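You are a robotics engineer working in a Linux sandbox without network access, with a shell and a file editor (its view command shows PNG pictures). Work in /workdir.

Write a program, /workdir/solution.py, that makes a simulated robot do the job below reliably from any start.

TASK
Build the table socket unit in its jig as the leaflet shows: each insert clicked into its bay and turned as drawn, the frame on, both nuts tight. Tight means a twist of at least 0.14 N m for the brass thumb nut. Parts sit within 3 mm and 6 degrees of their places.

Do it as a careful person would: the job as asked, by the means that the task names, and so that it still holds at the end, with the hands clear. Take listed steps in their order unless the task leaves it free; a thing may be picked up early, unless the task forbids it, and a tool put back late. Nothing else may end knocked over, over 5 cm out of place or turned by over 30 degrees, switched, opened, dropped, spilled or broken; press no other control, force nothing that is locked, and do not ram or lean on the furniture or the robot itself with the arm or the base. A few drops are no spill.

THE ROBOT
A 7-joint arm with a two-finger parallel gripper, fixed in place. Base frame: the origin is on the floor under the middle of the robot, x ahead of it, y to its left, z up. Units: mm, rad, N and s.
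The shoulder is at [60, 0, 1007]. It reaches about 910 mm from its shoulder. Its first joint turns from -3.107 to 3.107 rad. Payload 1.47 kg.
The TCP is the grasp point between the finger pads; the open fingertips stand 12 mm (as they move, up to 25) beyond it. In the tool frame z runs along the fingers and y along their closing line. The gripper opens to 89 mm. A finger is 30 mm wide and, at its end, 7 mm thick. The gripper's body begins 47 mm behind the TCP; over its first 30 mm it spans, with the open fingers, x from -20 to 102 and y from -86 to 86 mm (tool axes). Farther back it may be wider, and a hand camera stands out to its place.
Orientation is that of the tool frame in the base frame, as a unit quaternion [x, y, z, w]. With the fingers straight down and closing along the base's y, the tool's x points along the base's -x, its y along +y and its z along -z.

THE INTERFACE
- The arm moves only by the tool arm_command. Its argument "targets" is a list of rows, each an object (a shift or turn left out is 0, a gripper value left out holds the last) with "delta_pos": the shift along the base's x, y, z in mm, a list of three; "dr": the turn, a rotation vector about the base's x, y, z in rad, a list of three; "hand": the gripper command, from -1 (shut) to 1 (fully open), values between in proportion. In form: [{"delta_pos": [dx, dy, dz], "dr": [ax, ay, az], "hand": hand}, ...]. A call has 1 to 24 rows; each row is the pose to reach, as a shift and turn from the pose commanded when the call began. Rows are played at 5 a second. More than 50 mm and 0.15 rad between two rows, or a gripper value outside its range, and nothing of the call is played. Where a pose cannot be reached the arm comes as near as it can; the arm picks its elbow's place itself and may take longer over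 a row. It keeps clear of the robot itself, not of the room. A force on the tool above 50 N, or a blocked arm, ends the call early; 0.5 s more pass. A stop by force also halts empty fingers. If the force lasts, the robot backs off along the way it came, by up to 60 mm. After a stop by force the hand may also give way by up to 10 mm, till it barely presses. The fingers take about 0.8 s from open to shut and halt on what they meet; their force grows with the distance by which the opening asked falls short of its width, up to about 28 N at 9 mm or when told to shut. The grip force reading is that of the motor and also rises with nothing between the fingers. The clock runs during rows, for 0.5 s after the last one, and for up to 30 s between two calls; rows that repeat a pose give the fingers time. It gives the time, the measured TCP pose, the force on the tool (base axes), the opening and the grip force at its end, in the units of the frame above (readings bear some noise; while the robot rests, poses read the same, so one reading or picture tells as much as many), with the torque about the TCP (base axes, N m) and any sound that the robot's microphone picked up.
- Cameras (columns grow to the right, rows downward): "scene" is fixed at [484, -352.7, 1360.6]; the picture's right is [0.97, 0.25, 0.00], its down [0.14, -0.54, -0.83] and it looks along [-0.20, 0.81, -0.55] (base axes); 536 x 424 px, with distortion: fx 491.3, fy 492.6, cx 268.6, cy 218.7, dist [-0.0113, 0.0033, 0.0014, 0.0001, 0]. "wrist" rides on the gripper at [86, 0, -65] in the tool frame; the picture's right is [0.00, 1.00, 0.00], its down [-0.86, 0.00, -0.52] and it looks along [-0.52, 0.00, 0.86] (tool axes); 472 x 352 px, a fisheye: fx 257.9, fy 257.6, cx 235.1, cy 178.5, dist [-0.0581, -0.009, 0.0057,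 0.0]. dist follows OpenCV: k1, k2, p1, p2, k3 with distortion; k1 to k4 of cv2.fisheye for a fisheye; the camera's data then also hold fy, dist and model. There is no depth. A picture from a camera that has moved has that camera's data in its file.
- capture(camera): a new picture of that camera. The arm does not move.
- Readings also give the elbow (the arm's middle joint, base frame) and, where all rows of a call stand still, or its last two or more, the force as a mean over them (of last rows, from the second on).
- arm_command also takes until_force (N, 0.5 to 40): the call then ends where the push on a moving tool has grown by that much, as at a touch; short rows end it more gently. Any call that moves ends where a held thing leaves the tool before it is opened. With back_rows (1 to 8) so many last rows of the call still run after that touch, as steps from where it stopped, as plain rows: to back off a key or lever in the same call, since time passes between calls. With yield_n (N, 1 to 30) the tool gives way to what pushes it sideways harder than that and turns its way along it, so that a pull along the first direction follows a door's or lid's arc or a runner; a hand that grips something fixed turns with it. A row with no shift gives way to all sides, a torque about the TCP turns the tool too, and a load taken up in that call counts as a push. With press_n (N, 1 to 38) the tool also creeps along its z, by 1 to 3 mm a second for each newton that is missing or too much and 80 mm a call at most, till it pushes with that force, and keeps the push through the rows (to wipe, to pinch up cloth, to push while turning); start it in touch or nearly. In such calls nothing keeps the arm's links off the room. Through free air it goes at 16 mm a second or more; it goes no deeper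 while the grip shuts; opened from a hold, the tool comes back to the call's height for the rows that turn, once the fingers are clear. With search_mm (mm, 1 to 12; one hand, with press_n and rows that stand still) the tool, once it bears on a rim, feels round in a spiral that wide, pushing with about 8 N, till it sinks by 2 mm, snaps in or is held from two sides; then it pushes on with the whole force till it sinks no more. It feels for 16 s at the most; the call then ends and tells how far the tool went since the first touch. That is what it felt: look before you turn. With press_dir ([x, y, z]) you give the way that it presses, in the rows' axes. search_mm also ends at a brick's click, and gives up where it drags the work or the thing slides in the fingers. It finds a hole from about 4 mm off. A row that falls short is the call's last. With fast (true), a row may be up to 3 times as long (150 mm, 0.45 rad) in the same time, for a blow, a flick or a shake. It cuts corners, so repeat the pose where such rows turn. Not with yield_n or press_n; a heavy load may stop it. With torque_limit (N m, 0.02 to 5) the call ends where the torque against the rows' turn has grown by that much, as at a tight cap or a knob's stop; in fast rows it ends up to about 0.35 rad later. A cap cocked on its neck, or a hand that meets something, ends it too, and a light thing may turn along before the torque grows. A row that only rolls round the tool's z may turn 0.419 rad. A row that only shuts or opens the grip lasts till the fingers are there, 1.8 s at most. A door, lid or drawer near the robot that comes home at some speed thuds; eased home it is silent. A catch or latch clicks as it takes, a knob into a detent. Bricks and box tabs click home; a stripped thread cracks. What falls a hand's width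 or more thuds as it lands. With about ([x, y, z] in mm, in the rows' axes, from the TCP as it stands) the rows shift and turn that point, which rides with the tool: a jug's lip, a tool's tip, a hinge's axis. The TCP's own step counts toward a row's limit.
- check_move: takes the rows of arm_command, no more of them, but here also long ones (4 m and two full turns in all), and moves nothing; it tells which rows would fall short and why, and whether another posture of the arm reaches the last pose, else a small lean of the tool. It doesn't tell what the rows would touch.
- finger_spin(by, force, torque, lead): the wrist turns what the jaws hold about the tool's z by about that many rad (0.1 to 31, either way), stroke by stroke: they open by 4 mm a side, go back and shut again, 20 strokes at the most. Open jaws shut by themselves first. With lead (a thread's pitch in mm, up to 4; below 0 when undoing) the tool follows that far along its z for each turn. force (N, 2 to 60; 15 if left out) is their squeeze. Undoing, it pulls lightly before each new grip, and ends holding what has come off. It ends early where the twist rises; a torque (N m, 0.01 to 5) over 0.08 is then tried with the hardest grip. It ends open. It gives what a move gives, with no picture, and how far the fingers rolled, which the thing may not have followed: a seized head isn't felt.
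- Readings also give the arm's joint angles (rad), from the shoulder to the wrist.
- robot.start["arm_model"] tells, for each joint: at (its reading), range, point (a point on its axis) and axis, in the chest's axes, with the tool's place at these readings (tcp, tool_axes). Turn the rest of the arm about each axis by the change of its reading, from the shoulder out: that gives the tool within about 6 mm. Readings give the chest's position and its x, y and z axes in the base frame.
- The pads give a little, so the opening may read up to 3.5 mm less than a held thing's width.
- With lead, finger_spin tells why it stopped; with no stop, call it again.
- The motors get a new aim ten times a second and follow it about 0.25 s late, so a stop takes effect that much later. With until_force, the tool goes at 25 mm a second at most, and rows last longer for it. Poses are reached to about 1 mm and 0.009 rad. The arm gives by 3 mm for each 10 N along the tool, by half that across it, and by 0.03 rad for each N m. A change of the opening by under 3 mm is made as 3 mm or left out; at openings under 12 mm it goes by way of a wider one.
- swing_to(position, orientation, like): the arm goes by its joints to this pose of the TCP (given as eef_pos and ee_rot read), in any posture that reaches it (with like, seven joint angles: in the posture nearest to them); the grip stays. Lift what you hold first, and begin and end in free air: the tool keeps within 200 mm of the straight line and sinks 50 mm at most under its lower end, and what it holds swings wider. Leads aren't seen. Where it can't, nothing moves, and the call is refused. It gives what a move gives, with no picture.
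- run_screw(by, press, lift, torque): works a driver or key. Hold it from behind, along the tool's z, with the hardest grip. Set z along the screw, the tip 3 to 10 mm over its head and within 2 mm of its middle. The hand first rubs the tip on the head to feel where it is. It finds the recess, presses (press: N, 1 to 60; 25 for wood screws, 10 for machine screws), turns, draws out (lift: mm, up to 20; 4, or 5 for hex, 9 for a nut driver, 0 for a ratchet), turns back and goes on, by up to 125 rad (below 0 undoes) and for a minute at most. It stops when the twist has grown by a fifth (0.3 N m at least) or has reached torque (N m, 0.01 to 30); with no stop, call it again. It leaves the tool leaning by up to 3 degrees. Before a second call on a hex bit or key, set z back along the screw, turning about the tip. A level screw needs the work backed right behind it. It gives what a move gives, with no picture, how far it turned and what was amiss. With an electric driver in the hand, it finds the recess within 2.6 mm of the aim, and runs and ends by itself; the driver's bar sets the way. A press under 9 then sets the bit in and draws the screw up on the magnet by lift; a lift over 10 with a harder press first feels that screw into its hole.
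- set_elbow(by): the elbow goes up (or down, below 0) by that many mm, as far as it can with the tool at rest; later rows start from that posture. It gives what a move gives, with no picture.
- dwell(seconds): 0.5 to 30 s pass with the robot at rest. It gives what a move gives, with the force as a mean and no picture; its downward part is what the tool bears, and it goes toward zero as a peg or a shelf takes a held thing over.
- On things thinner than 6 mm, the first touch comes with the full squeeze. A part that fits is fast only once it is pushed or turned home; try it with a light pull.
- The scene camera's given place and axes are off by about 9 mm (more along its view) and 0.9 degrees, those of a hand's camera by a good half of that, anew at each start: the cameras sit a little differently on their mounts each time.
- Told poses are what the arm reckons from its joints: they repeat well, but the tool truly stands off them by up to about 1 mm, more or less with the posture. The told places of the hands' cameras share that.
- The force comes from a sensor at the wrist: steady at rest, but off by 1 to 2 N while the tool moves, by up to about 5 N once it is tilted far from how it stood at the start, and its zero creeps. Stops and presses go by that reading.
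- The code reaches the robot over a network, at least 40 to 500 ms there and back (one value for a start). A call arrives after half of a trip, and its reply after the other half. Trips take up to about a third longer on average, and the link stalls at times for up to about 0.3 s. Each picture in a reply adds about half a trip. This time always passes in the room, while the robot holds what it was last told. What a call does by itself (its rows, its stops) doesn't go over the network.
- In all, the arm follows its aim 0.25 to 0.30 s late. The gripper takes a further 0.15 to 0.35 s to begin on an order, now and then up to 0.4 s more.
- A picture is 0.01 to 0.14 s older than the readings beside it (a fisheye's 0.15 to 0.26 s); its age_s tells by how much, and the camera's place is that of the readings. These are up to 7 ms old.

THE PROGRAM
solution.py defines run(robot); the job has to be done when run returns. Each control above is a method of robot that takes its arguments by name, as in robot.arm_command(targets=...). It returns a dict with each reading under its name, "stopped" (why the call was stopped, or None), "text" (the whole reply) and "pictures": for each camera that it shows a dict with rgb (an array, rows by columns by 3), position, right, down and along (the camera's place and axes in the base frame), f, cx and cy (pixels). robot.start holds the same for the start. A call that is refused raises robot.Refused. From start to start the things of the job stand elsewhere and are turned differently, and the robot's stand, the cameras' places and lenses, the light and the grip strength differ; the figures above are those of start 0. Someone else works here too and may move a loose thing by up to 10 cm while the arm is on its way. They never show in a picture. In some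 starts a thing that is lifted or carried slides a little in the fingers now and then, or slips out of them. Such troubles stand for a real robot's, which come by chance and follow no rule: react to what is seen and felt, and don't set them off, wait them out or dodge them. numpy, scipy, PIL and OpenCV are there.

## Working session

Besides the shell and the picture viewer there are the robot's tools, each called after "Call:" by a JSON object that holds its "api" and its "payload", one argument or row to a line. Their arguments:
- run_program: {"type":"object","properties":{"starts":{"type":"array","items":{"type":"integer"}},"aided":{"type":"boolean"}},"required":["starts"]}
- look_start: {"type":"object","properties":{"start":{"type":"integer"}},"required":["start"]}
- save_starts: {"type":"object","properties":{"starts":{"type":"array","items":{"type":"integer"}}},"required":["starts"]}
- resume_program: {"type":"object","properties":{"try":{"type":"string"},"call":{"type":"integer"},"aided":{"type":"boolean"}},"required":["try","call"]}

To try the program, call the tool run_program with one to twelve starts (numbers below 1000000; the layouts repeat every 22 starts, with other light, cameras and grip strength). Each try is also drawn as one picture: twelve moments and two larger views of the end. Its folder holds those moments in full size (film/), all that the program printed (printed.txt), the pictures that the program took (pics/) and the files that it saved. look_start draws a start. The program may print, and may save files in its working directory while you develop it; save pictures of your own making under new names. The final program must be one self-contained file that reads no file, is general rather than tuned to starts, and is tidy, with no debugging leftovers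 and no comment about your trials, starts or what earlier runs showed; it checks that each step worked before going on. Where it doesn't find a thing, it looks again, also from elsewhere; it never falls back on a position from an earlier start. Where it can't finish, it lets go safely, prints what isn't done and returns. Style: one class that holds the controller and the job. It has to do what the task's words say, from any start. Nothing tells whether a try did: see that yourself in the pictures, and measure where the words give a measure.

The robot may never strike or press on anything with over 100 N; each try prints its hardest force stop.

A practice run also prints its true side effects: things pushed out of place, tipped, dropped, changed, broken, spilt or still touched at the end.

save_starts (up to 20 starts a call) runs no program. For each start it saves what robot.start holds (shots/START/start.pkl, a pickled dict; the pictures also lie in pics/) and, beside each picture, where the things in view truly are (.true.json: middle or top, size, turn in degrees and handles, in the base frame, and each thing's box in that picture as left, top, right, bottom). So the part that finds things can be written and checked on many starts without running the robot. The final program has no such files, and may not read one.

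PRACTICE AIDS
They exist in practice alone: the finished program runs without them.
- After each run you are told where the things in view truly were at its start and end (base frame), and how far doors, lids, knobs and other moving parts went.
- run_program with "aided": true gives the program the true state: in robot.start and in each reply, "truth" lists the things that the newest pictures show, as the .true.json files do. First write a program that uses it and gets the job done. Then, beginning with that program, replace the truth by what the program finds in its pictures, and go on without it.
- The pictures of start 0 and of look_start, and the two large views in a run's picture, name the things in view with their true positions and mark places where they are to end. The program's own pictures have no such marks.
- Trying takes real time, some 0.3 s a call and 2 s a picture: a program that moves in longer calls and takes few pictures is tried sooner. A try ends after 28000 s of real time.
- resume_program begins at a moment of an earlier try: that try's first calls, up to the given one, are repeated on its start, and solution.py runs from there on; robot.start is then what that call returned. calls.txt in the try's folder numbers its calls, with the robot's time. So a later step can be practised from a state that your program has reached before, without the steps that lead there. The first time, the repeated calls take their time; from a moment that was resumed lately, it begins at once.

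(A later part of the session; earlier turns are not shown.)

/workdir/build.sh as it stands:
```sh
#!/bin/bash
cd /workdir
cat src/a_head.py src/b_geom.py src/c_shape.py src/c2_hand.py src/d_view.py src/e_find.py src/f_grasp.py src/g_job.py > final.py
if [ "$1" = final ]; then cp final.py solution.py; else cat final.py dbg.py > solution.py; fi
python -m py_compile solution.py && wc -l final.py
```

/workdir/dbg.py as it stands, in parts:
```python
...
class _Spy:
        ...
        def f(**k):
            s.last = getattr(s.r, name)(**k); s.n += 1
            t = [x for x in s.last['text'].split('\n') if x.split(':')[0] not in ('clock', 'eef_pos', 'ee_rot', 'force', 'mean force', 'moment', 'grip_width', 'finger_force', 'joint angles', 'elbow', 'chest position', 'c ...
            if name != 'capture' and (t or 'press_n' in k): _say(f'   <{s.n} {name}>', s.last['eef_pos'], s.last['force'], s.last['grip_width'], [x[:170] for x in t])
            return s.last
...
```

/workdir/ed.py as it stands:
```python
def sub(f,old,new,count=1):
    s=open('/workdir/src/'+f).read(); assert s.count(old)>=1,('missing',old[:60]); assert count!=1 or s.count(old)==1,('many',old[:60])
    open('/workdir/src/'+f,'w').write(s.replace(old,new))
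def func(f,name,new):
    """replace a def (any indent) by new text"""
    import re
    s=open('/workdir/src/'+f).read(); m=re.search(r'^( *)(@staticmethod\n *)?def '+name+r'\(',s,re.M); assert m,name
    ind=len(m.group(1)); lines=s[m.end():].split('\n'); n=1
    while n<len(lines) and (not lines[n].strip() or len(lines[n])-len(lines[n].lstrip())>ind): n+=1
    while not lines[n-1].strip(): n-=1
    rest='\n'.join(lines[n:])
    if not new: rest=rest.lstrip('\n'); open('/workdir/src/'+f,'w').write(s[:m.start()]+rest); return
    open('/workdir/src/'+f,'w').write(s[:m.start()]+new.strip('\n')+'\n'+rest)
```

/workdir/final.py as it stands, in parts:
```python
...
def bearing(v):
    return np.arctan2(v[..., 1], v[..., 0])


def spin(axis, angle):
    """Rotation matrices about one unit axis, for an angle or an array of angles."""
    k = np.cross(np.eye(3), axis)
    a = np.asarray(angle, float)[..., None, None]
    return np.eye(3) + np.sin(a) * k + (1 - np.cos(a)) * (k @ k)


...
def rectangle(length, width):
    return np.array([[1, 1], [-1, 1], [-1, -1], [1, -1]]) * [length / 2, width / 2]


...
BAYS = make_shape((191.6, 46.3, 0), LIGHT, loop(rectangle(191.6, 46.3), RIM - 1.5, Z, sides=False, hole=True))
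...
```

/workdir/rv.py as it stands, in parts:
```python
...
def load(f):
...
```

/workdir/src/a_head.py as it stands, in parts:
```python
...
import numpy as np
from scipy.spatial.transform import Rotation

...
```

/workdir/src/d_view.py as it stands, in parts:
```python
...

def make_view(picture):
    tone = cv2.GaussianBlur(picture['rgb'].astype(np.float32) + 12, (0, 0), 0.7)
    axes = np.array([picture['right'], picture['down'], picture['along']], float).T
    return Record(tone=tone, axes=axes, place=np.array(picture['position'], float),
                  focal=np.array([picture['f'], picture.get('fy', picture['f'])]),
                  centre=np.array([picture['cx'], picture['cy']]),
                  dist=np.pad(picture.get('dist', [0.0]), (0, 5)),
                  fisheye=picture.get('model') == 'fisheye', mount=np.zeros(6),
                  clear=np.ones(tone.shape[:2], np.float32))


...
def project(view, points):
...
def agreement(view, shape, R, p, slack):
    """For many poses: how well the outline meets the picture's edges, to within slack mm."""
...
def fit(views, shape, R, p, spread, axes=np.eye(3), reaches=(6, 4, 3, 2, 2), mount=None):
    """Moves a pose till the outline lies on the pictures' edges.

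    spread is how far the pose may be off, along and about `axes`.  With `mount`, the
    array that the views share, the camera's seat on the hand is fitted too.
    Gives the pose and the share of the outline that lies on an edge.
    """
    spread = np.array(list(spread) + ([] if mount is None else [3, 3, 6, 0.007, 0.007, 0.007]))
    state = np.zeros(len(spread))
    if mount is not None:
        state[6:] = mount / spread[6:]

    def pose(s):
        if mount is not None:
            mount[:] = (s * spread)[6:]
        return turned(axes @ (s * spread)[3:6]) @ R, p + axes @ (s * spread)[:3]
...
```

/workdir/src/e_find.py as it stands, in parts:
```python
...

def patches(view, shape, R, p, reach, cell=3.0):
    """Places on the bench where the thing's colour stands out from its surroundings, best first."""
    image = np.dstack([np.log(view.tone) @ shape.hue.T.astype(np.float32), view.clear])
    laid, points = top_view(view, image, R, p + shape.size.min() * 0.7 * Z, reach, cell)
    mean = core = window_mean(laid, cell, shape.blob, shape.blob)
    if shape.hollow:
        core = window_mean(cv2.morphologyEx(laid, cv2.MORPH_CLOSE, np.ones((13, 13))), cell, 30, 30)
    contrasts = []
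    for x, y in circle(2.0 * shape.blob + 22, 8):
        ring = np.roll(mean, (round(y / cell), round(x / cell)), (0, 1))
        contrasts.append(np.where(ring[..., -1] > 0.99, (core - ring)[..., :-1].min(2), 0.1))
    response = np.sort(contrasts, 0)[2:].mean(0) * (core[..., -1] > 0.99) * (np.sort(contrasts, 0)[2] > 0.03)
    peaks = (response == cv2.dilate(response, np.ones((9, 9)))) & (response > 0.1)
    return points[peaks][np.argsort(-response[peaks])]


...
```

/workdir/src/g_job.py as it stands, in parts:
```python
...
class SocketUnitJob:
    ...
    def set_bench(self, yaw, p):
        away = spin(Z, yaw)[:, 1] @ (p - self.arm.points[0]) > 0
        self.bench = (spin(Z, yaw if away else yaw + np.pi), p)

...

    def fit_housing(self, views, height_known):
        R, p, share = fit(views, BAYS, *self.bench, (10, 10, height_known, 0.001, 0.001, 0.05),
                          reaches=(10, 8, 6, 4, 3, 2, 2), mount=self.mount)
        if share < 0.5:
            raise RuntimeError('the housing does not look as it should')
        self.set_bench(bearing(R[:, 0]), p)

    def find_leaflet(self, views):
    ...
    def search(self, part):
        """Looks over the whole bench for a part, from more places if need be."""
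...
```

View /workdir/tmp/v.png

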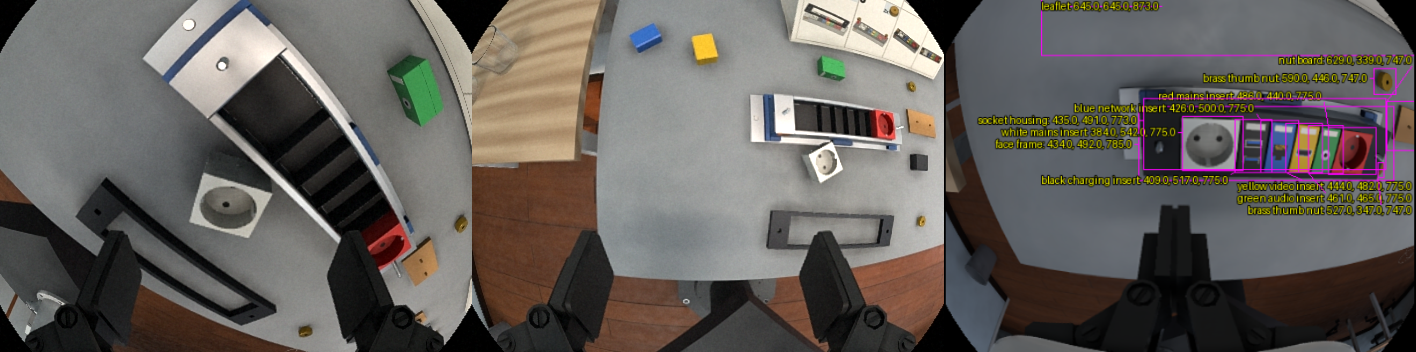

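```bash
cd /workdir && python - <<'E'
from ed import *
sub('a_head.py',"from scipy.spatial","from scipy.optimize import least_squares\nfrom scipy.spatial")
sub('d_view.py','''[] if mount is None else [3, 3, 6, 0.007, 0.007, 0.007]))''','''[] if mount is None else MOUNT_SPREAD))''')
sub('d_view.py','''def make_view(picture):''','''MOUNT_SPREAD = [4, 4, 6, 0.008, 0.008, 0.008]


def make_view(picture):''')
sub('e_find.py','''def patches(''','''def trace_housing(view, R, p):
    """The pose in which this one picture, with the camera's seat as it is believed, shows the opening."""
    thin = Record(outline=BAYS.outline[::2], hue=BAYS.hue)
    grid = np.array(list(product(range(-21, 22, 3), range(-21, 22, 3), range(-24, 25, 6), (-0.025, 0, 0.025))))
    Rs, ps = R @ spin(Z, grid[:, 3]), p + grid[:, :3] @ R.T
    k = agreement(view, thin, Rs, ps, 2.5).argmax()
    return fit([view], BAYS, Rs[k], ps[k], (5, 5, 5, 0.02, 0.02, 0.03), R, (8, 5, 3, 2))


def calibrate(views, R, p, height_known, mount):
    """The housing's pose and the camera's seat (set in `mount`) that suit all pictures, and the share of edges."""
    corners = np.pad(rectangle(*BAYS.size[:2]), ((0, 0), (0, 1))) + BAYS.outline[0, 0, 2] * Z
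    traced = [(view, *trace_housing(view, R, p)) for view in views]
    seen = [(view, project(view, corners @ Rv.T + pv)) for view, Rv, pv, share in traced if share > 0.6]
    spread = np.array([20, 20, height_known, 0.05, *MOUNT_SPREAD])

    def pose(state):
        mount[:] = (state * spread)[4:]
        return spin(Z, state[3] * spread[3]) @ R, p + (state * spread)[:3]

    def misses(state):
        Rs, ps = pose(state)
        return np.concatenate([0.5 * state] + [(project(view, corners @ Rs.T + ps) - pixels).ravel()
                                               for view, pixels in seen])

    R, p = pose(least_squares(misses, np.zeros(10), loss='soft_l1', diff_step=1e-4).x)
    return fit(views, BAYS, R, p, (5, 5, height_known, 0.001, 0.001, 0.05), reaches=(4, 3, 2, 2), mount=mount)


def patches(''')
func('g_job.py','fit_housing','''
    def fit_housing(self, views, height_known):
        R, p, share = calibrate(views, *self.bench, height_known, self.mount)
        if share < 0.6:
            raise RuntimeError('the housing does not look as it should')
        self.set_bench(bearing(R[:, 0]), p)
''')
E
./build.sh; cat > t_cal3.py <<'E'
from rv import *
import sys,time,re
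for d in sorted(glob.glob('runs/'+sys.argv[1])):
    log=open(d+'/log.txt').read(); end=int(re.search(r'\[(\d+) t\d+\] measure_housing',log).group(1)); lf=int(re.search(r'\[(\d+) t\d+\] find_leaflet',log).group(1))
    fs=sorted(glob.glob(d+'/v*.pkl')); J=[(int(f[-8:-4]),*load(f)) for f in fs[:13]]; z=J[-1][1].bench[1][2]
    J=[j for j in J if j[0]<end][1:]; job=J[0][1]; job.mount[:]=0
    for n,j,v,tr in J: v.mount=job.mount
    S=[v for n,j,v,tr in J if n<=lf]; C=[v for n,j,v,tr in J if n>lf]; t0=time.time()
    T=[t for t in J[0][3] if t['name']=='socket housing'][0]
    out=[]
    for V,h in ((S,10),(S+C,10),(C,.05)):
        if h<1: job.bench[1][2]=z
        R,p,s=calibrate(V,*job.bench,h,job.mount); job.set_bench(bearing(R[:,0]),p); out.append(f"{(p-[*T['centre'][:2],740]).round(1)} {s:.2f}")
    print(d[5:],*out,np.degrees(bearing(R[:,0])).round(2),job.mount[:3].round(1),np.degrees(job.mount[3:]).round(1),[round(fit([v],BAYS,R,p,[.01]*3+[1e-4]*3,reaches=(2,))[2],2) for v in C],round(time.time()-t0))
E
python t_cal3.py '01[46]*'
```

```text
1389 final.py
014_start0 [ 2.8  4.1 -2.1] 1.00 [ 0.  -0.6  1.1] 1.00 [ 0.  -0.6 -0. ] 1.00 -45.09 [ 0.7 -1.4 -3.1] [-1.  -0.  -0.2] [1.0, 1.0, 1.0, 1.0, 1.0] 3
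014_start1 [0.5 2.  6.7] 1.00 [-0.7 -0.1  0.8] 1.00 [-0.7 -0.   0.4] 1.00 -45.08 [-0.2  0.5  6. ] [-0.2  0.3 -0.1] [1.0, 1.0, 1.0, 1.0, 1.0] 2
014_start2 [-1.8 -1.1 -0.9] 1.00 [-0.4  0.6  2.8] 0.99 [-0.4  0.6  0.6] 1.00 -90.01 [-2.7  1.5  1.5] [ 1.  -0.2  0.2] [1.0, 1.0, 1.0, 1.0, 1.0] 2
014_start6 [3.5 6.5 2.4] 1.00 [ 0.4 -0.2 -1. ] 1.00 [ 0.4 -0.2  0. ] 1.00 -45.1 [2.  2.6 2.6] [-0.8 -0.1 -0. ] [1.0, 1.0, 1.0, 0.97, 1.0] 2
016_start1 [1.5 2.2 5.9] 1.00 [ 0.1 -0.1  0.5] 1.00 [0.1 0.  0.3] 1.00 -44.92 [-0.6  0.9  6.6] [-0.2  0.5 -0.2] [1.0, 1.0, 1.0, 1.0, 1.0] 3
016_start2 [-0.1 -1.4 -0.1] 1.00 [0.4 0.2 1.6] 0.98 [0.4 0.2 0.7] 1.00 -89.91 [-3.7  1.7  1.7] [0.8 0.  0.2] [1.0, 1.0, 1.0, 1.0, 1.0] 2
016_start3 [-1.1  1.5 -0.3] 1.00 [-0.7  0.3  1.1] 0.99 [-0.7  0.3  1. ] 0.98 -45.02 [-0.3 -1.  -1.1] [-0.1  0.3  0.8] [1.0, 0.89, 1.0, 1.0, 1.0] 3
016_start4 [ -3.3  -4.  -13. ] 1.00 [ 1.7 -0.3  0.8] 0.95 [ 1.7 -0.4  1.1] 0.91 -45.38 [  1.1  -5.1 -12.6] [ 0.3 -0.   1. ] [1.0, 0.58, 1.0, 0.99, 0.99] 3
016_start5 [-3.9 -2.7  0.4] 1.00 [0.3 1.1 1.8] 0.99 [0.3 1.1 1.2] 1.00 -44.93 [-1.9 -5.8  0.3] [ 0.   0.7 -0.3] [1.0, 0.99, 1.0, 1.0, 1.0] 3
016_start6 [2.2 8.2 1.2] 1.00 [-0.4  0.6 -0.4] 0.99 [-0.4  0.6  0.2] 1.00 -44.98 [2.2 2.  1.7] [-0.8 -0.  -0.1] [1.0, 0.99, 1.0, 1.0, 1.0] 2
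```

```bash
cd /workdir && wc -l src/*.py dbg.py && cat build.sh && cat dbg.py && cat src/a_head.py src/b_geom.py src/c_shape.py src/c2_hand.py
```

```text
   13 src/a_head.py
   57 src/b_geom.py
  101 src/c2_hand.py
   88 src/c_shape.py
  163 src/d_view.py
  165 src/e_find.py
   66 src/f_grasp.py
  736 src/g_job.py
   68 dbg.py
 1457 total
#!/bin/bash
cd /workdir
cat src/a_head.py src/b_geom.py src/c_shape.py src/c2_hand.py src/d_view.py src/e_find.py src/f_grasp.py src/g_job.py > final.py
if [ "$1" = final ]; then cp final.py solution.py; else cat final.py dbg.py > solution.py; fi
python -m py_compile solution.py && wc -l final.py
"""development wrapper: logs and saves pictures; appended to the program for practice runs only"""
import functools, pickle, time
np.set_printoptions(suppress=True, linewidth=220, precision=2)
_J = SocketUnitJob
_log = open('log.txt', 'w')
_depth = [0]
def _say(*a): print(' ' * _depth[0] + ' '.join(str(x) for x in a), file=_log, flush=True)
def _fmt(job, a):
    if isinstance(a, Record):
        if hasattr(a, 'name'): return a.name.split()[0]
        if hasattr(a, 'purpose'): return f'{a.purpose}{_fmt(job, a.stance)}o{a.opening}'
        return '.'
    if isinstance(a, np.ndarray) and a.shape == (5,):
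        b = job.in_bench(a[:3]); return '(%.1f %.1f %.1f|%.1f %.1f)' % (*b, np.degrees(wrap(a[3] - bearing(job.bench[0][:, 0]))), np.degrees(a[4]))
    if isinstance(a, (float, np.floating)): return '%.2f' % a
    if isinstance(a, (list, tuple, np.ndarray)) or callable(a): return '.'
    return str(a)
def _part(job, part):
    if part.p is None: return part.name.split()[0] + ' None'
    R = job.bench[0].T @ part.R
    return '%s %s z%s y%s s%.2f' % (part.name.split()[0], job.in_bench(part.p).round(1), R[:, 2].round(2), R[:, 1].round(2), part.share)
def _wrap(name):
    f = getattr(_J, name)
    @functools.wraps(f)
    def g(self, *a, **k):
        _depth[0] += 1
        try: r = f(self, *a, **k)
        finally: _depth[0] -= 1
        extra = ''
        if name in ('locate', 'search'): extra = _part(self, a[0]) + f' read={a[0].read}'
        if name == 'find_near': extra = _part(self, a[1])
        if name == 'identify': extra = '\n' + '\n'.join('      ' + _part(self, p) for p in a[1])
        if name == 'check_hold': extra = 'share %.2f pitch %.1f slide %s' % (self.last_hold[0], np.degrees(self.last_hold[1]), self.last_hold[2]) + f' load {self.held.load.p}'
        if name in ('measure_housing', 'find_jig', 'find_leaflet'): extra = f'{self.bench[1]} {np.degrees(bearing(self.bench[0][:, 0])):.2f} mount {self.mount[:3]} {np.degrees(self.mount[3:])} sense {self.sense} fixtures {len(self.fixtures)}'
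        if name == 'find_leaflet' and self.fixtures: extra += f' {self.in_bench(self.fixtures[1][1])}'
        if name in ('travel', 'feel_down', 'lower_into', 'pick', 'click_home', 'set_down', 'screw_nut'):
            l = self.reading; extra = f"at{_fmt(self, self.stance())} F{l['force']} w{l['grip_width']}" + (f" q{np.array(l['joint angles'])}" if name == 'travel' else '')
        _say(f"[{self.robot.n} t{self.reading['clock']:.0f}]", name, *[_fmt(self, x) for x in a], '->', _fmt(self, r), extra)
        return r
    setattr(_J, name, g)
for _n in ('find_jig find_leaflet measure_housing identify search locate find_near pick set_down travel feel_down lower_into check_hold click_home '
           'touch screw_nut seat_frame seat_insert straighten_arm make_room let_go free_stance').split() + list(globals().get('EXTRA', ())):
    if hasattr(_J, _n): _wrap(_n)
_look = _J.look
def _look2(self):
    v = _look(self)
    s = {k: x for k, x in self.__dict__.items() if k not in ('robot',)}
    s['reading'] = {k: x for k, x in self.reading.items() if k != 'pictures'}
    s['parts_'] = [(p.name, p.R, p.p, p.share, p.placed) for p in self.parts + [self.board]]
    s['held_'] = self.held and (self.held.part.name, self.held.load.R, self.held.load.p, self.held.width)
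    for k in ('parts', 'inserts', 'frame', 'nuts', 'board', 'held', 'arm'): s.pop(k, None)
    pic = dict(self.robot.last['pictures']['wrist'], position=v.place); pic['rgb'] = cv2.imencode('.png', pic['rgb'])[1]
    pickle.dump(dict(pic=pic, truth=self.robot.last.get('truth'), state=s), open('v%04d.pkl' % self.robot.n, 'wb'))
    _say(f'[{self.robot.n}] look')
    return v
_J.look = _look2
class _Spy:
    def __init__(s, r): s.r, s.n, s.start, s.Refused = r, 0, r.start, r.Refused
    def __getattr__(s, name):
        def f(**k):
            s.last = getattr(s.r, name)(**k); s.n += 1
            t = [x for x in s.last['text'].split('\n') if x.split(':')[0] not in ('clock', 'eef_pos', 'ee_rot', 'force', 'mean force', 'moment', 'grip_width', 'finger_force', 'joint angles', 'elbow', 'chest position', 'chest axes', "joints allow a turn about the tool's z of")]
            if name != 'capture' and (t or 'press_n' in k): _say(f'   <{s.n} {name}>', s.last['eef_pos'], s.last['force'], s.last['grip_width'], [x[:170] for x in t])
            return s.last
        return f
def run(robot):
    t = time.process_time(); job = _J(_Spy(robot)); job.run()
    print('clock', job.reading['clock'], 'calls', job.robot.n, 'cpu', round(time.process_time() - t))
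"""Builds the table socket unit in its jig: six inserts, the face frame, two thumb nuts.

Lengths are in mm, angles in rad.  A pose is a pair (R, p) in the robot's base frame.
"""
from itertools import product
from types import SimpleNamespace as Record

import cv2
import numpy as np
from scipy.optimize import least_squares
from scipy.spatial.transform import Rotation

X, Y, Z = np.eye(3)


# ------------------------------------------------------------------ geometry

def unit(v):
    return v / (np.linalg.norm(v, axis=-1, keepdims=True) + 1e-12)


def wrap(angle):
    return (angle + np.pi) % (2 * np.pi) - np.pi


def bearing(v):
    return np.arctan2(v[..., 1], v[..., 0])


def spin(axis, angle):
    """Rotation matrices about one unit axis, for an angle or an array of angles."""
    k = np.cross(np.eye(3), axis)
    a = np.asarray(angle, float)[..., None, None]
    return np.eye(3) + np.sin(a) * k + (1 - np.cos(a)) * (k @ k)


def turned(vector):
    return Rotation.from_rotvec(vector).as_matrix()


def turn_of(R):
    return Rotation.from_matrix(R).as_rotvec()


def flipped(R):
    return np.swapaxes(R, -1, -2)


def apply(R, v):
    return (R @ np.asarray(v, float)[..., None])[..., 0]


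def tool_axes(yaw, tilt=0.0):
    """Fingers down, the camera's side towards yaw; a tilt above 0 swings the camera to the top."""
    return spin(Z, yaw) @ spin(Y, -np.asarray(tilt)) @ np.diag([1.0, -1.0, -1.0])


def block(low, high, R=np.eye(3), p=np.zeros(3)):
    """An oriented box (axes, middle, half size) from two corners given in the pose (R, p)."""
    low, high = np.array(low, float), np.array(high, float)
    return R, p + R @ (low + high) / 2, np.abs(high - low) / 2


def gap_between(Ra, ca, ha, Rb, cb, hb):
    """How far oriented boxes are apart at least; below 0 they overlap.  Broadcasts."""
    a, b = np.broadcast_arrays(flipped(Ra), flipped(Rb))
    across = np.cross(a[..., :, None, :], b[..., None, :, :]).reshape(a.shape[:-2] + (9, 3))
    axes = np.concatenate([a, b, unit(across + 1e-6 * Z)], -2)
    reach = apply(np.abs(axes @ Ra), ha) + apply(np.abs(axes @ Rb), hb)
    return (np.abs(apply(axes, cb - ca)) - reach).max(-1)


# ------------------------------------------------------------------ outlines
# An outline is an array of edge samples, each with five vectors: the point, the edge's
# direction, the normals of the two faces that meet there, and the way into the first face.
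# With equal normals the edge is drawn on a face; a normal shorter than 1 marks a rounded side.

def edge(a, b, normal, other, inward, spacing=4.0):
    a, b = np.array(a, float), np.array(b, float)
    count = int(np.clip(np.linalg.norm(b - a) / spacing, 1, 30))
    return [[a + (b - a) * (k + 0.7) / (count + 0.4), unit(b - a), normal, other, inward]
            for k in range(count)]


def loop(corners, z, normal, sides=True, hole=False):
    """The rim of a level face, corners anticlockwise; a hole has the face on its outside."""
    samples = []
    for a, b in zip(corners, np.roll(corners, -1, 0)):
        inward = np.cross(Z, unit(np.append(b - a, 0))) * (-1 if hole else 1)
        samples += edge([*a, z], [*b, z], normal, -inward if sides else normal, inward)
    return samples


def rectangle(length, width):
    return np.array([[1, 1], [-1, 1], [-1, -1], [1, -1]]) * [length / 2, width / 2]


def circle(diameter, count=20):
    a = np.arange(count) * 2 * np.pi / count
    return np.stack([np.cos(a), np.sin(a)], 1) * diameter / 2 / np.cos(np.pi / count)


def prism(corners, height, middle=0.0, foot=0.0, rounded=False):
    """An upright prism, its lower edges chamfered by foot."""
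    top, bottom = middle + height / 2, middle - height / 2
    samples = loop(corners, top, Z) + loop(corners - foot * np.sign(corners), bottom, -Z)
    normals = np.cross(unit(np.pad(np.roll(corners, -1, 0) - corners, ((0, 0), (0, 1)))), Z)
    for corner, one, other in zip(corners, normals, np.roll(normals, 1, 0)):
        samples += edge([*corner, bottom + 2 * foot], [*corner, top], one,
                        other * (0.5 if rounded else 1), np.cross(Z, one))
    return samples


def make_shape(size, hue, outline, rests=(np.eye(3),), anchor=0.0, blob=None, hollow=False):
    """hue: rows that grow, in log colour, from the bench to the thing.  rests: how it can lie.

    A search starts from a patch of the thing's colour, blob wide and anchor off its middle.
    """
    return Record(size=np.array(size, float), hue=np.array(hue, float), outline=np.array(outline, float),
                  rests=rests, anchor=anchor, blob=blob, hollow=hollow, grey=abs(np.sum(hue)) > 1)


def insert_shape(width, hue):
    outline = prism(rectangle(width, 45), 32, foot=1.5)
    rests = [np.eye(3), spin(Y, np.pi / 2)]
    if width == 45:
        outline += loop(circle(38.5), 16, Z, sides=False, hole=True)
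    else:
        rests.append(spin(X, np.pi / 2))
    return make_shape((width, 45, 32), hue, outline, rests, blob=width / 2 + 14, hollow=width == 45)


DARK, LIGHT = -np.eye(3), np.eye(3)
RED, GREEN, BLUE = [X - Y, X - Z], [Y - X, Y - Z], [Z - X, Z - Y]
YELLOW, WOOD = [X - Z, [-1.4, 2.4, -1]], [X - Z, X - Y, Y - Z]

RIM = 39.0                      # top of the housing above the bench
STUD_X, STUD_TOP = 113.0, 62.0
SEATED_TOP = 51.0               # top of a clicked insert, and of the frame
NUT_START = 55.5                # underside of a nut that rests on the start of its thread

# The leaflet's order: name, shape, and the bay's place along the housing, the orange mark on the left.
INSERTS = [('red mains insert', insert_shape(45, RED), 73.0),
           ('white mains insert', insert_shape(45, LIGHT), -73.0),
           ('blue network insert', insert_shape(22, BLUE), -12.3),
           ('black charging insert', insert_shape(22, DARK), -36.9),
           ('green audio insert', insert_shape(22, GREEN), 36.9),
           ('yellow video insert', insert_shape(22, YELLOW), 12.3)]
FRAME = make_shape((252, 58, 12), DARK, prism(rectangle(252, 58), 12)
                   + loop(rectangle(191.5, 46), 6, Z, hole=True) + loop(rectangle(191.5, 46), -6, -Z, hole=True),
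                   anchor=111.0, blob=24.0)
NUT = make_shape((22, 22, 14), YELLOW, prism(circle(21.5), 8.5, middle=2.75, rounded=True)
                 + loop(circle(5.2, 8), 7, Z, sides=False, hole=True), blob=14.0)
BOARD = make_shape((110, 50, 8), WOOD, prism(rectangle(110, 50), 8), anchor=30.0, blob=36.0)
BAYS = make_shape((191.6, 46.3, 0), LIGHT, loop(rectangle(191.6, 46.3), RIM - 1.5, Z, sides=False, hole=True))
LEAN = np.array([0.0, 0.47, 0.883])
LEAFLET = make_shape((420, 193, 265), LIGHT, edge(-210 * X, 210 * X, Z, Z, LEAN) + [
    s for side in (X, -X) for s in edge(210 * side, 210 * side + 120 * LEAN, Z, Z, -side, 8.0)])


# ------------------------------------------------------------------ the hand

CAMERA_SEAT = np.array([86.0, 0.0, -65.0])
OPEN = 88.8


def finger_reach(opening):
    """How far the fingertips stand beyond the TCP."""
    return np.interp(opening, (0, 21.6, 30.8, 44.8, 57.6, 70.8, OPEN), (24.4, 25.2, 24.9, 23.5, 21.5, 18.5, 12.4))


def finger_boxes(opening):
    tip, y = finger_reach(opening), opening / 2
    return [block((-half, side * y, top), (half, side * (y + thick), bottom)) for side in (1, -1)
            for half, thick, top, bottom in ((15.5, 9.5, tip - 12, tip), (16, 14, tip - 24, tip - 12),
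                                             (17, 19, tip - 45, tip - 24), (22, 44, -60, tip - 45))]


def hand_boxes(opening):
    """Boxes round the fingers, the gripper's body, its camera and the flange, in tool axes."""
    return finger_boxes(opening) + [
        block((-24, -58, -77), (40, 58, -42)), block((-42, -60, -150), (42, 60, -77)),
        block((66, -22, -100), (106, 22, -50)), block((30, -22, -146), (115, 22, -67)),
        block((-64, -25, -146), (-30, 25, -72)), block((-58, -58, -305), (58, 58, -150))]


# A stance is the tool's pose with its closing line level: x, y, z, yaw, tilt.

def pose_of(stance):
    return tool_axes(stance[..., 3], stance[..., 4]), stance[..., :3]


def stance_of(R, p):
    yaw = np.arctan2(R[0, 1], -R[1, 1])
    return np.array([*p, yaw, np.arctan2(R[:, 2] @ spin(Z, yaw)[:, 0], -R[2, 2])])


def raised(stance, by):
    return stance + np.multiply.outer(by, [0, 0, 1, 0, 0])


def between(keys, step, turn=0.12):
    """Evenly spaced stances along straight legs through the keys, the first left out."""
    legs = []
    for a, b in zip(keys, keys[1:]):
        count = max(np.linalg.norm((b - a)[:3]) / step, np.linalg.norm((b - a)[3:]) / turn, 1)
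        legs.append(np.linspace(a, b, int(np.ceil(count)) + 1)[1:])
    return np.concatenate(legs)


def clearance(R, p, boxes, obstacles, enough=12.0):
    """For many tool poses: the least gap between boxes that ride with the tool and the obstacles."""
    own, middle, half = map(np.array, zip(*boxes))
    Rb, cb, hb = map(np.array, zip(*obstacles))
    centre = p[:, None] + middle @ flipped(R)
    outside = np.maximum(np.abs(apply(flipped(Rb), centre[:, :, None] - cb)) - hb, 0)
    near = np.linalg.norm(outside, axis=-1) < np.linalg.norm(half, axis=-1)[:, None] + enough
    i, j, k = np.nonzero(near)
    least = np.full(len(p), enough)
    np.minimum.at(least, i, gap_between(R[i] @ own[j], centre[i, j], half[j], Rb[k], cb[k], hb[k]))
    return least


def make_arm(start):
    model, chest = start['arm_model'], np.array(start['chest axes'], float)
    origin = np.array(start['chest position'])
    return Record(at=np.array(model['at']), limits=np.array(model['range']),
                  points=model['point'] @ chest + origin, axes=unit(model['axis'] @ chest),
                  tcp=model['tcp'] @ chest + origin, tool=(model['tool_axes'] @ chest).T)


def forward(arm, joints):
    """For many postures: the tool's pose, and a point and the direction of each joint's axis."""
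    R, shift, points, axes = np.tile(np.eye(3), (len(joints), 1, 1)), 0.0, [], []
    for point, axis, angle in zip(arm.points, arm.axes, (joints - arm.at).T):
        points.append(R @ point + shift)
        axes.append(R @ axis)
        R = R @ spin(axis, angle)
        shift = points[-1] - R @ point
    return R @ arm.tool, R @ arm.tcp + shift, np.stack(points, 1), np.stack(axes, 1)


def postures(arm, stances):
    """Elbow-up joint angles for many stances, and how far they keep from limits (below 0: no way)."""
    R, p = pose_of(stances)
    joints = np.tile([0, 0.6, 0, 1.7, 0, 0.9, 0], (len(p), 1))
    joints[:, 0] = bearing(p - arm.points[0])
    joints[:, 6] = wrap(joints[:, 0] - stances[:, 3])
    used = [0, 1, 3, 4, 5, 6]
    for _ in range(25):
        Rn, pn, points, axes = forward(arm, joints)
        error = np.hstack([(p - pn) / 250, np.cross(Rn, R, axis=1).sum(2) / 2])
        slopes = np.concatenate([np.cross(axes, pn[:, None] - points) / 250, axes], 2)[:, used]
        step = np.linalg.solve(slopes @ flipped(slopes) + 0.003 * np.eye(6), slopes @ error[..., None])[..., 0]
        joints[:, used] += step * np.minimum(1, 0.3 / (np.abs(step).max(1, keepdims=True) + 1e-9))
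        joints[:, 3] = np.maximum(joints[:, 3], 0.55)
    ease = np.min([(joints - arm.limits[:, 0]).min(1), (arm.limits[:, 1] - joints).min(1),
                   joints[:, 3] - 0.6, 1.8 - np.abs(joints[:, 4]), joints[:, 5] - 0.1], 0)
    return joints, np.where(np.linalg.norm(error, axis=1) < 0.004, ease, -1.0)
```

```bash
cd /workdir && cat src/d_view.py src/e_find.py
```

```text
# ------------------------------------------------------------------ pictures

MOUNT_SPREAD = [4, 4, 6, 0.008, 0.008, 0.008]


def make_view(picture):
    tone = cv2.GaussianBlur(picture['rgb'].astype(np.float32) + 12, (0, 0), 0.7)
    axes = np.array([picture['right'], picture['down'], picture['along']], float).T
    return Record(tone=tone, axes=axes, place=np.array(picture['position'], float),
                  focal=np.array([picture['f'], picture.get('fy', picture['f'])]),
                  centre=np.array([picture['cx'], picture['cy']]),
                  dist=np.pad(picture.get('dist', [0.0]), (0, 5)),
                  fisheye=picture.get('model') == 'fisheye', mount=np.zeros(6),
                  clear=np.ones(tone.shape[:2], np.float32))


def camera_pose(view):
    """The told pose of the camera, corrected by how it truly sits on its mount."""
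    return view.axes @ turned(view.mount[3:]), view.place + view.axes @ view.mount[:3]


def project(view, points):
    R, p = camera_pose(view)
    local, k = (points - p) @ R, view.dist
    flat, depth = local[..., :2], local[..., 2:]
    if view.fisheye:
        radius = np.linalg.norm(flat, axis=-1, keepdims=True) + 1e-9
        angle = np.arctan2(radius, depth)
        s = np.minimum(angle * angle, 1.7)
        flat = flat / radius * angle * (1 + s * (k[0] + s * (k[1] + s * (k[2] + s * k[3]))))
    else:
        flat = flat / np.maximum(depth, 1.0)
        s = np.minimum((flat * flat).sum(-1, keepdims=True), 1.5)
        flat = flat * (1 + s * (k[0] + s * (k[1] + s * k[4])))
    return flat * view.focal + view.centre


def sample(image, pixels):
    """The image at fractional pixels; 0 outside it."""
    flat = np.clip(pixels, -9, 9000).reshape(-1, 2).astype(np.float32)
    grid = np.pad(flat, ((0, 1000 - len(flat) % 1000), (0, 0))).reshape(-1, 1000, 2)
    values = cv2.remap(image, grid, None, cv2.INTER_LINEAR)
    return values.reshape(grid.size // 2, -1)[:len(flat)].reshape(pixels.shape[:-1] + image.shape[2:])


def trace(view, shape, R, p):
    """Where a shape's edge samples fall in a picture, for one pose or many.

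    Gives the pixels, the picture direction across each edge into the thing, which samples
    face the camera, and the change of colour expected that way (0 where any will do).
    """
    point, along, one, other, inward = (shape.outline[:, k] @ flipped(R) for k in range(5))
    point = point + p[..., None, :]
    sight = unit(camera_pose(view)[1] - point)
    first, second = (one * sight).sum(-1), (other * sight).sum(-1)
    drawn = (shape.outline[:, 2] * shape.outline[:, 3]).sum(-1) > 0.99
    sharp = np.linalg.norm(shape.outline[:, 3], axis=-1) > 0.9
    border = np.minimum(first, second) < 0.02
    into = np.where(drawn[:, None], inward, np.where((first > second)[..., None], -other, -one))
    pixels = project(view, point)
    across = unit(project(view, point + along) - pixels)[..., ::-1] * [1, -1]
    across *= np.sign(((project(view, point + into) - pixels) * across).sum(-1, keepdims=True))
    change = np.where(drawn[:, None], unit(np.ones(3)), border[..., None] * unit(shape.hue.sum(0)))
    return pixels, across, (np.maximum(first, second) > 0.02) & (border | sharp), change


def step_strength(slope, change):
    return np.where(change.any(-1), (slope * change).sum(-1), 0.6 * np.linalg.norm(slope, axis=-1))


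def agreement(view, shape, R, p, slack):
    """For many poses: how well the outline meets the picture's edges, to within slack mm."""
    pixels, across, shows, change = trace(view, shape, R, p)
    step = max(1.3, slack * view.focal[0] / np.linalg.norm(p.reshape(-1, 3).mean(0) - view.place))
    inner, outer = sample(view.tone, pixels + across * step), sample(view.tone, pixels - across * step)
    merit = np.tanh(step_strength((inner - outer) / (inner + outer + 1), change) / 0.12)
    return (merit * shows * sample(view.clear, pixels)).sum(-1) / np.maximum(shows.sum(-1), 1)


def edge_offsets(view, pixels, across, change, reach):
    """How far along `across` the nearest fitting step lies from each pixel, and its strength."""
    steps = np.arange(-reach - 1.5, reach + 1.6, 0.5)
    aside = across[:, None, None, ::-1] * [1, -1] * np.array([-1.2, 0, 1.2])[:, None]
    line = pixels[:, None, None] + across[:, None, None] * steps[:, None, None] + aside
    profile = sample(view.tone, line).mean(2)
    slope = (profile[:, 4:] - profile[:, :-4]) / (profile.mean(1, keepdims=True) + 1)
    strength = step_strength(slope, change[:, None])
    before, here, after = strength[:, :-2], strength[:, 1:-1], strength[:, 2:]
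    merit = np.sqrt(np.maximum(here, 0)) * (here >= before) * (here > after)
    best = (merit * np.exp(-0.5 * (steps[3:-3] / reach) ** 2)).argmax(1)
    before, here, after, merit = (a[np.arange(len(best)), best] for a in (before, here, after, merit))
    shift = 0.25 * (after - before) / np.maximum(2 * here - before - after, 1e-6)
    return steps[3:-3][best] + np.clip(shift, -0.5, 0.5), merit ** 2 * (sample(view.clear, pixels) > 0.99)


def fit(views, shape, R, p, spread, axes=np.eye(3), reaches=(6, 4, 3, 2, 2), mount=None):
    """Moves a pose till the outline lies on the pictures' edges.

    spread is how far the pose may be off, along and about `axes`.  With `mount`, the
    array that the views share, the camera's seat on the hand is fitted too.
    Gives the pose and the share of the outline that lies on an edge.
    """
    spread = np.array(list(spread) + ([] if mount is None else MOUNT_SPREAD))
    state = np.zeros(len(spread))
    if mount is not None:
        state[6:] = mount / spread[6:]

    def pose(s):
        if mount is not None:
            mount[:] = (s * spread)[6:]
        return turned(axes @ (s * spread)[3:6]) @ R, p + axes @ (s * spread)[:3]

    share = 0.0
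    for reach in reaches:
        slopes, misses, weights, counts = [], [], [], []
        for view in views:
            pixels, across, shows, change = trace(view, shape, *pose(state))
            if shows.sum() < 6:
                continue
            miss, strength = edge_offsets(view, pixels[shows], across[shows], change[shows], reach)
            columns = []
            for nudge in np.eye(len(state)) * 0.01:
                Rn, pn = pose(state + nudge)
                moved = project(view, shape.outline[shows, 0] @ Rn.T + pn) - pixels[shows]
                columns.append((moved * across[shows]).sum(1) * 100)
            slopes.append(np.array(columns).T)
            misses.append(miss)
            weights.append(strength ** 2 / (strength ** 2 + 0.05 ** 2))
            counts.append(np.where(change[shows].any(1), 1, 0.3)
                          * np.where(sample(view.clear, pixels[shows]) > 0.99, 1, 0.3))
        if not slopes:
            break
        slope, miss, weight, count = map(np.concatenate, (slopes, misses, weights, counts))
        step = np.zeros(len(state))
        for _ in range(5):
            trust = weight / (1 + ((miss - slope @ step) / (0.25 * reach)) ** 2)
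            step = np.linalg.solve((slope.T * trust) @ slope + np.eye(len(state)),
                                   (slope.T * trust) @ miss - state)
        state += step
        share = float(np.average(weight * (np.abs(miss - slope @ step) < 1.2), weights=count))
    return (*pose(state), share)


def covered(eye, box, points):
    """Which of the points are in line with the box, seen from the eye."""
    R, middle, half = box
    eye = (eye - middle) @ R
    ray = (points - middle) @ R - eye + 1e-9
    ends = (np.array([-1, 1])[:, None, None] * half - eye) / ray
    return (ends.min(0).max(-1) < ends.max(0).min(-1)) & (ends.max(0).min(-1) > 0)


def hide_fingers(view, R, p, opening):
    """Marks the fingers of the tool at (R, p), and the lens's dark corners, as not to be used."""
    rows, columns = np.indices(view.clear.shape)
    clear = (np.hypot(columns - view.centre[0], rows - view.centre[1]) < 0.96 * view.focal[0]).astype(np.uint8)
    corners = np.array(list(product((-1, 1), (-1, 0, 1), (-1, 1))))
    for _, middle, half in finger_boxes(opening):
        pixels = project(view, (middle + corners * (half + 0.7)) @ R.T + p)
        cv2.fillConvexPoly(clear, cv2.convexHull(pixels.round().astype(np.int32)), 0)
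    view.clear = clear.astype(np.float32)


# ------------------------------------------------------------------ finding things

def height_of(shape, R):
    return np.abs(R[..., 2, :]) @ shape.size


def top_view(view, image, R, p, reach, cell):
    """The image laid out on the plane of the pose (R, p); also the cells' points."""
    ticks = np.arange(-reach, reach + cell / 2, cell)
    points = p + ticks[None, :, None] * R[:, 0] + ticks[:, None, None] * R[:, 1]
    return sample(image, project(view, points)), points


def window_mean(image, cell, length, width, x=0.0, y=0.0):
    mean = cv2.blur(image, (int(length / cell) | 1, int(width / cell) | 1))
    return np.roll(mean, (-round(y / cell), -round(x / cell)), (0, 1))


def spot_jig(view, around, reach, cell=3.0):
    """The likeliest place of the long dark opening with its bright rim and the jig's blue ends."""
    tone = np.log(view.tone)
    blue = np.clip(((tone @ np.transpose(BLUE)).min(2) - 0.15) * 6, 0, 1).astype(np.float32)
    light, points = top_view(view, tone.mean(2) * view.clear, np.eye(3), around + RIM * Z, reach, cell)
    light[light < 2] = np.median(tone)
    blue = top_view(view, blue, np.eye(3), around + 15 * Z, reach, cell)[0]
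    middle, best = (len(light) - 1) / 2, (0.0, 0.0, around)
    for degrees in range(0, 180, 3):
        turn = cv2.getRotationMatrix2D((middle, middle), degrees, 1)
        grey, ends = (cv2.warpAffine(image, turn, image.shape, borderMode=cv2.BORDER_REPLICATE)
                      for image in (light, blue))
        rim = np.min([window_mean(grey, cell, *w) for w in
                      ((20, 46, 111, 0), (20, 46, -111, 0), (184, 8, 0, 28), (184, 8, 0, -28))], 0)
        blocks = window_mean(ends, cell, 36, 90, 122) + window_mean(ends, cell, 36, 90, -122)
        score = np.tanh(rim - window_mean(grey, cell, 184, 38)) * (0.3 + np.minimum(blocks / 0.1, 1))
        row, column = np.unravel_index(score.argmax(), score.shape)
        if score[row, column] > best[0]:
            yaw = np.radians(degrees)
            best = (score[row, column], yaw, around + spin(Z, yaw) @ (points[row, column] - around) * [1, 1, 0])
    return best


def trace_housing(view, R, p):
    """The pose in which this one picture, with the camera's seat as it is believed, shows the opening."""
    thin = Record(outline=BAYS.outline[::2], hue=BAYS.hue)
    grid = np.array(list(product(range(-21, 22, 3), range(-21, 22, 3), range(-24, 25, 6), (-0.025, 0, 0.025))))
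    Rs, ps = R @ spin(Z, grid[:, 3]), p + grid[:, :3] @ R.T
    k = agreement(view, thin, Rs, ps, 2.5).argmax()
    return fit([view], BAYS, Rs[k], ps[k], (5, 5, 5, 0.02, 0.02, 0.03), R, (8, 5, 3, 2))


def calibrate(views, R, p, height_known, mount):
    """The housing's pose and the camera's seat (set in `mount`) that suit all pictures, and the share of edges."""
    corners = np.pad(rectangle(*BAYS.size[:2]), ((0, 0), (0, 1))) + BAYS.outline[0, 0, 2] * Z
    traced = [(view, *trace_housing(view, R, p)) for view in views]
    seen = [(view, project(view, corners @ Rv.T + pv)) for view, Rv, pv, share in traced if share > 0.6]
    spread = np.array([20, 20, height_known, 0.05, *MOUNT_SPREAD])

    def pose(state):
        mount[:] = (state * spread)[4:]
        return spin(Z, state[3] * spread[3]) @ R, p + (state * spread)[:3]

    def misses(state):
        Rs, ps = pose(state)
        return np.concatenate([0.5 * state] + [(project(view, corners @ Rs.T + ps) - pixels).ravel()
                                               for view, pixels in seen])

    R, p = pose(least_squares(misses, np.zeros(10), loss='soft_l1', diff_step=1e-4).x)
    return fit(views, BAYS, R, p, (5, 5, height_known, 0.001, 0.001, 0.05), reaches=(4, 3, 2, 2), mount=mount)


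def patches(view, shape, R, p, reach, cell=3.0):
    """Places on the bench where the thing's colour stands out from its surroundings, best first."""
    image = np.dstack([np.log(view.tone) @ shape.hue.T.astype(np.float32), view.clear])
    laid, points = top_view(view, image, R, p + shape.size.min() * 0.7 * Z, reach, cell)
    mean = core = window_mean(laid, cell, shape.blob, shape.blob)
    if shape.hollow:
        core = window_mean(cv2.morphologyEx(laid, cv2.MORPH_CLOSE, np.ones((13, 13))), cell, 30, 30)
    contrasts = []
    for x, y in circle(2.0 * shape.blob + 22, 8):
        ring = np.roll(mean, (round(y / cell), round(x / cell)), (0, 1))
        contrasts.append(np.where(ring[..., -1] > 0.99, (core - ring)[..., :-1].min(2), 0.1))
    response = np.sort(contrasts, 0)[2:].mean(0) * (core[..., -1] > 0.99) * (np.sort(contrasts, 0)[2] > 0.03)
    peaks = (response == cv2.dilate(response, np.ones((9, 9)))) & (response > 0.1)
    return points[peaks][np.argsort(-response[peaks])]


def bare_bench(view):
    """Which pixels belong to wide, smooth stretches: the bench between the things on it."""
    tone = cv2.GaussianBlur(np.log(view.tone), (0, 0), 0.7)
    slope = np.hypot(*(cv2.Sobel(tone, -1, *way, scale=1 / 8) for way in ((1, 0), (0, 1)))).mean(2)
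    _, labels, stats, _ = cv2.connectedComponentsWithStats((view.clear * (slope < 0.028)).astype(np.uint8), connectivity=4)
    areas = stats[:, cv2.CC_STAT_AREA] * (np.arange(len(stats)) > 0)
    return areas[labels] >= min(0.2 * areas.max(), 9000)


def lumps(view, R, p, reach, cell=2.0):
    """Middles of the insert-sized things on the bench, whatever their colour."""
    laid, points = top_view(view, view.bare.astype(np.float32), R, p + 16 * Z, reach, cell)
    depth = cv2.distanceTransform((laid < 0.5).astype(np.uint8), cv2.DIST_L2, 5) * cell
    depth = cv2.GaussianBlur(depth, (0, 0), 2.0)
    return points[(depth == cv2.dilate(depth, np.ones((15, 15)))) & (depth > 8) & (depth < 38)]


def has_colour(view, shape, R, p):
    """Whether enough of the picture inside the outline has the thing's hue, or for a grey thing none."""
    inside = np.array(list(product((-0.4, -0.2, 0, 0.2, 0.4), repeat=3))) * shape.size
    tint = np.log((sample(view.tone, project(view, inside @ R.T + p)) + 1) / np.median(view.tone[view.bare], 0))
    if shape.grey:
        return np.mean(np.ptp(tint, axis=1) < 0.23) > 0.6
    return np.mean((tint @ shape.hue.T).min(1) > 0.13) > 0.25


def fit_resting(view, shape, R, p, lift=0.3):
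    """Fits a thing that lies flat, its height known to within lift."""
    return fit([view], shape, R, p, (4, 4, lift, 0.01 * lift, 0.01 * lift, 0.15), reaches=(5, 3, 2, 2))


def match(view, shape, patch, bench_height):
    """The pose in which the shape best explains the picture round a patch, and its share of edges."""
    thin = Record(outline=shape.outline[::1 + len(shape.outline) // 70], hue=shape.hue)
    coarse = np.array(list(product(range(-15, 16, 5), range(-15, 16, 5),
                                   range(0, 360, 4) if shape.anchor else range(0, 180, 12))))
    fine = np.array(list(product((-2, 0, 2), (-2, 0, 2), (-1.5, 0, 1.5) if shape.anchor else (-4, 0, 4))))

    def poses(grid, rest):
        R = spin(Z, np.radians(grid[:, 2])) @ rest
        p = patch + grid * [1, 1, 0] - shape.anchor * R[:, :, 0]
        p[:, 2] = bench_height + height_of(shape, rest) / 2
        return R, p

    fits = []
    for rest in shape.rests:
        likely = coarse[np.argsort(-agreement(view, thin, *poses(coarse, rest), 3.5))[:16]]
        R, p = poses((likely[:, None] + fine).reshape(-1, 3), rest)
        k = agreement(view, thin, R, p, 1.8).argmax()
        fits.append(fit_resting(view, shape, R[k], p[k]))
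    return max(fits, key=lambda found: found[2])


def mark_evidence(view, shape, R, p):
    """How clearly an insert's face shows its marks in this pose; None if the face is turned away."""
    if R[:, 2] @ unit(camera_pose(view)[1] - p - 16 * R[:, 2]) < 0.25:
        return None

    def tones(points):
        return np.log(sample(view.tone, project(view, np.array(points, float) @ R.T + p)) + 1)

    if shape.size[0] < 45:
        label, *plain = (tones([[x, y, 16] for x in (-4, 0, 4)]).mean(0) for y in (17.3, 11.5, -17.3))
        return (label - np.maximum(*plain)).max()
    corners = tones([[x, y, 16] for x, y in rectangle(36, 36)]).mean()
    recess = tones([[x, y, 16] for x, y in circle(28, 8)]).mean(1).min()
    holes, between = (tones([9.5 * way - Z, -9.5 * way - Z]).mean(1).min() for way in (X, Y))
    return corners - recess + between - holes


def read_marks(view, shape, R, p):
    """Of the poses with the same outline, the one that the marks bear out; and whether they could."""
    turns = [spin(Z, a) for a in np.arange(0, 2 * np.pi, np.pi if shape.size[0] < 45 else np.pi / 2)]
    poses = [R @ over @ turn for over in (np.eye(3), spin(X, np.pi)) for turn in turns]
    evidence = [mark_evidence(view, shape, pose, p) for pose in poses]
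    best = np.argmax([0.15 if e is None else e for e in evidence])
    return poses[best], any(e is not None for e in evidence)
```

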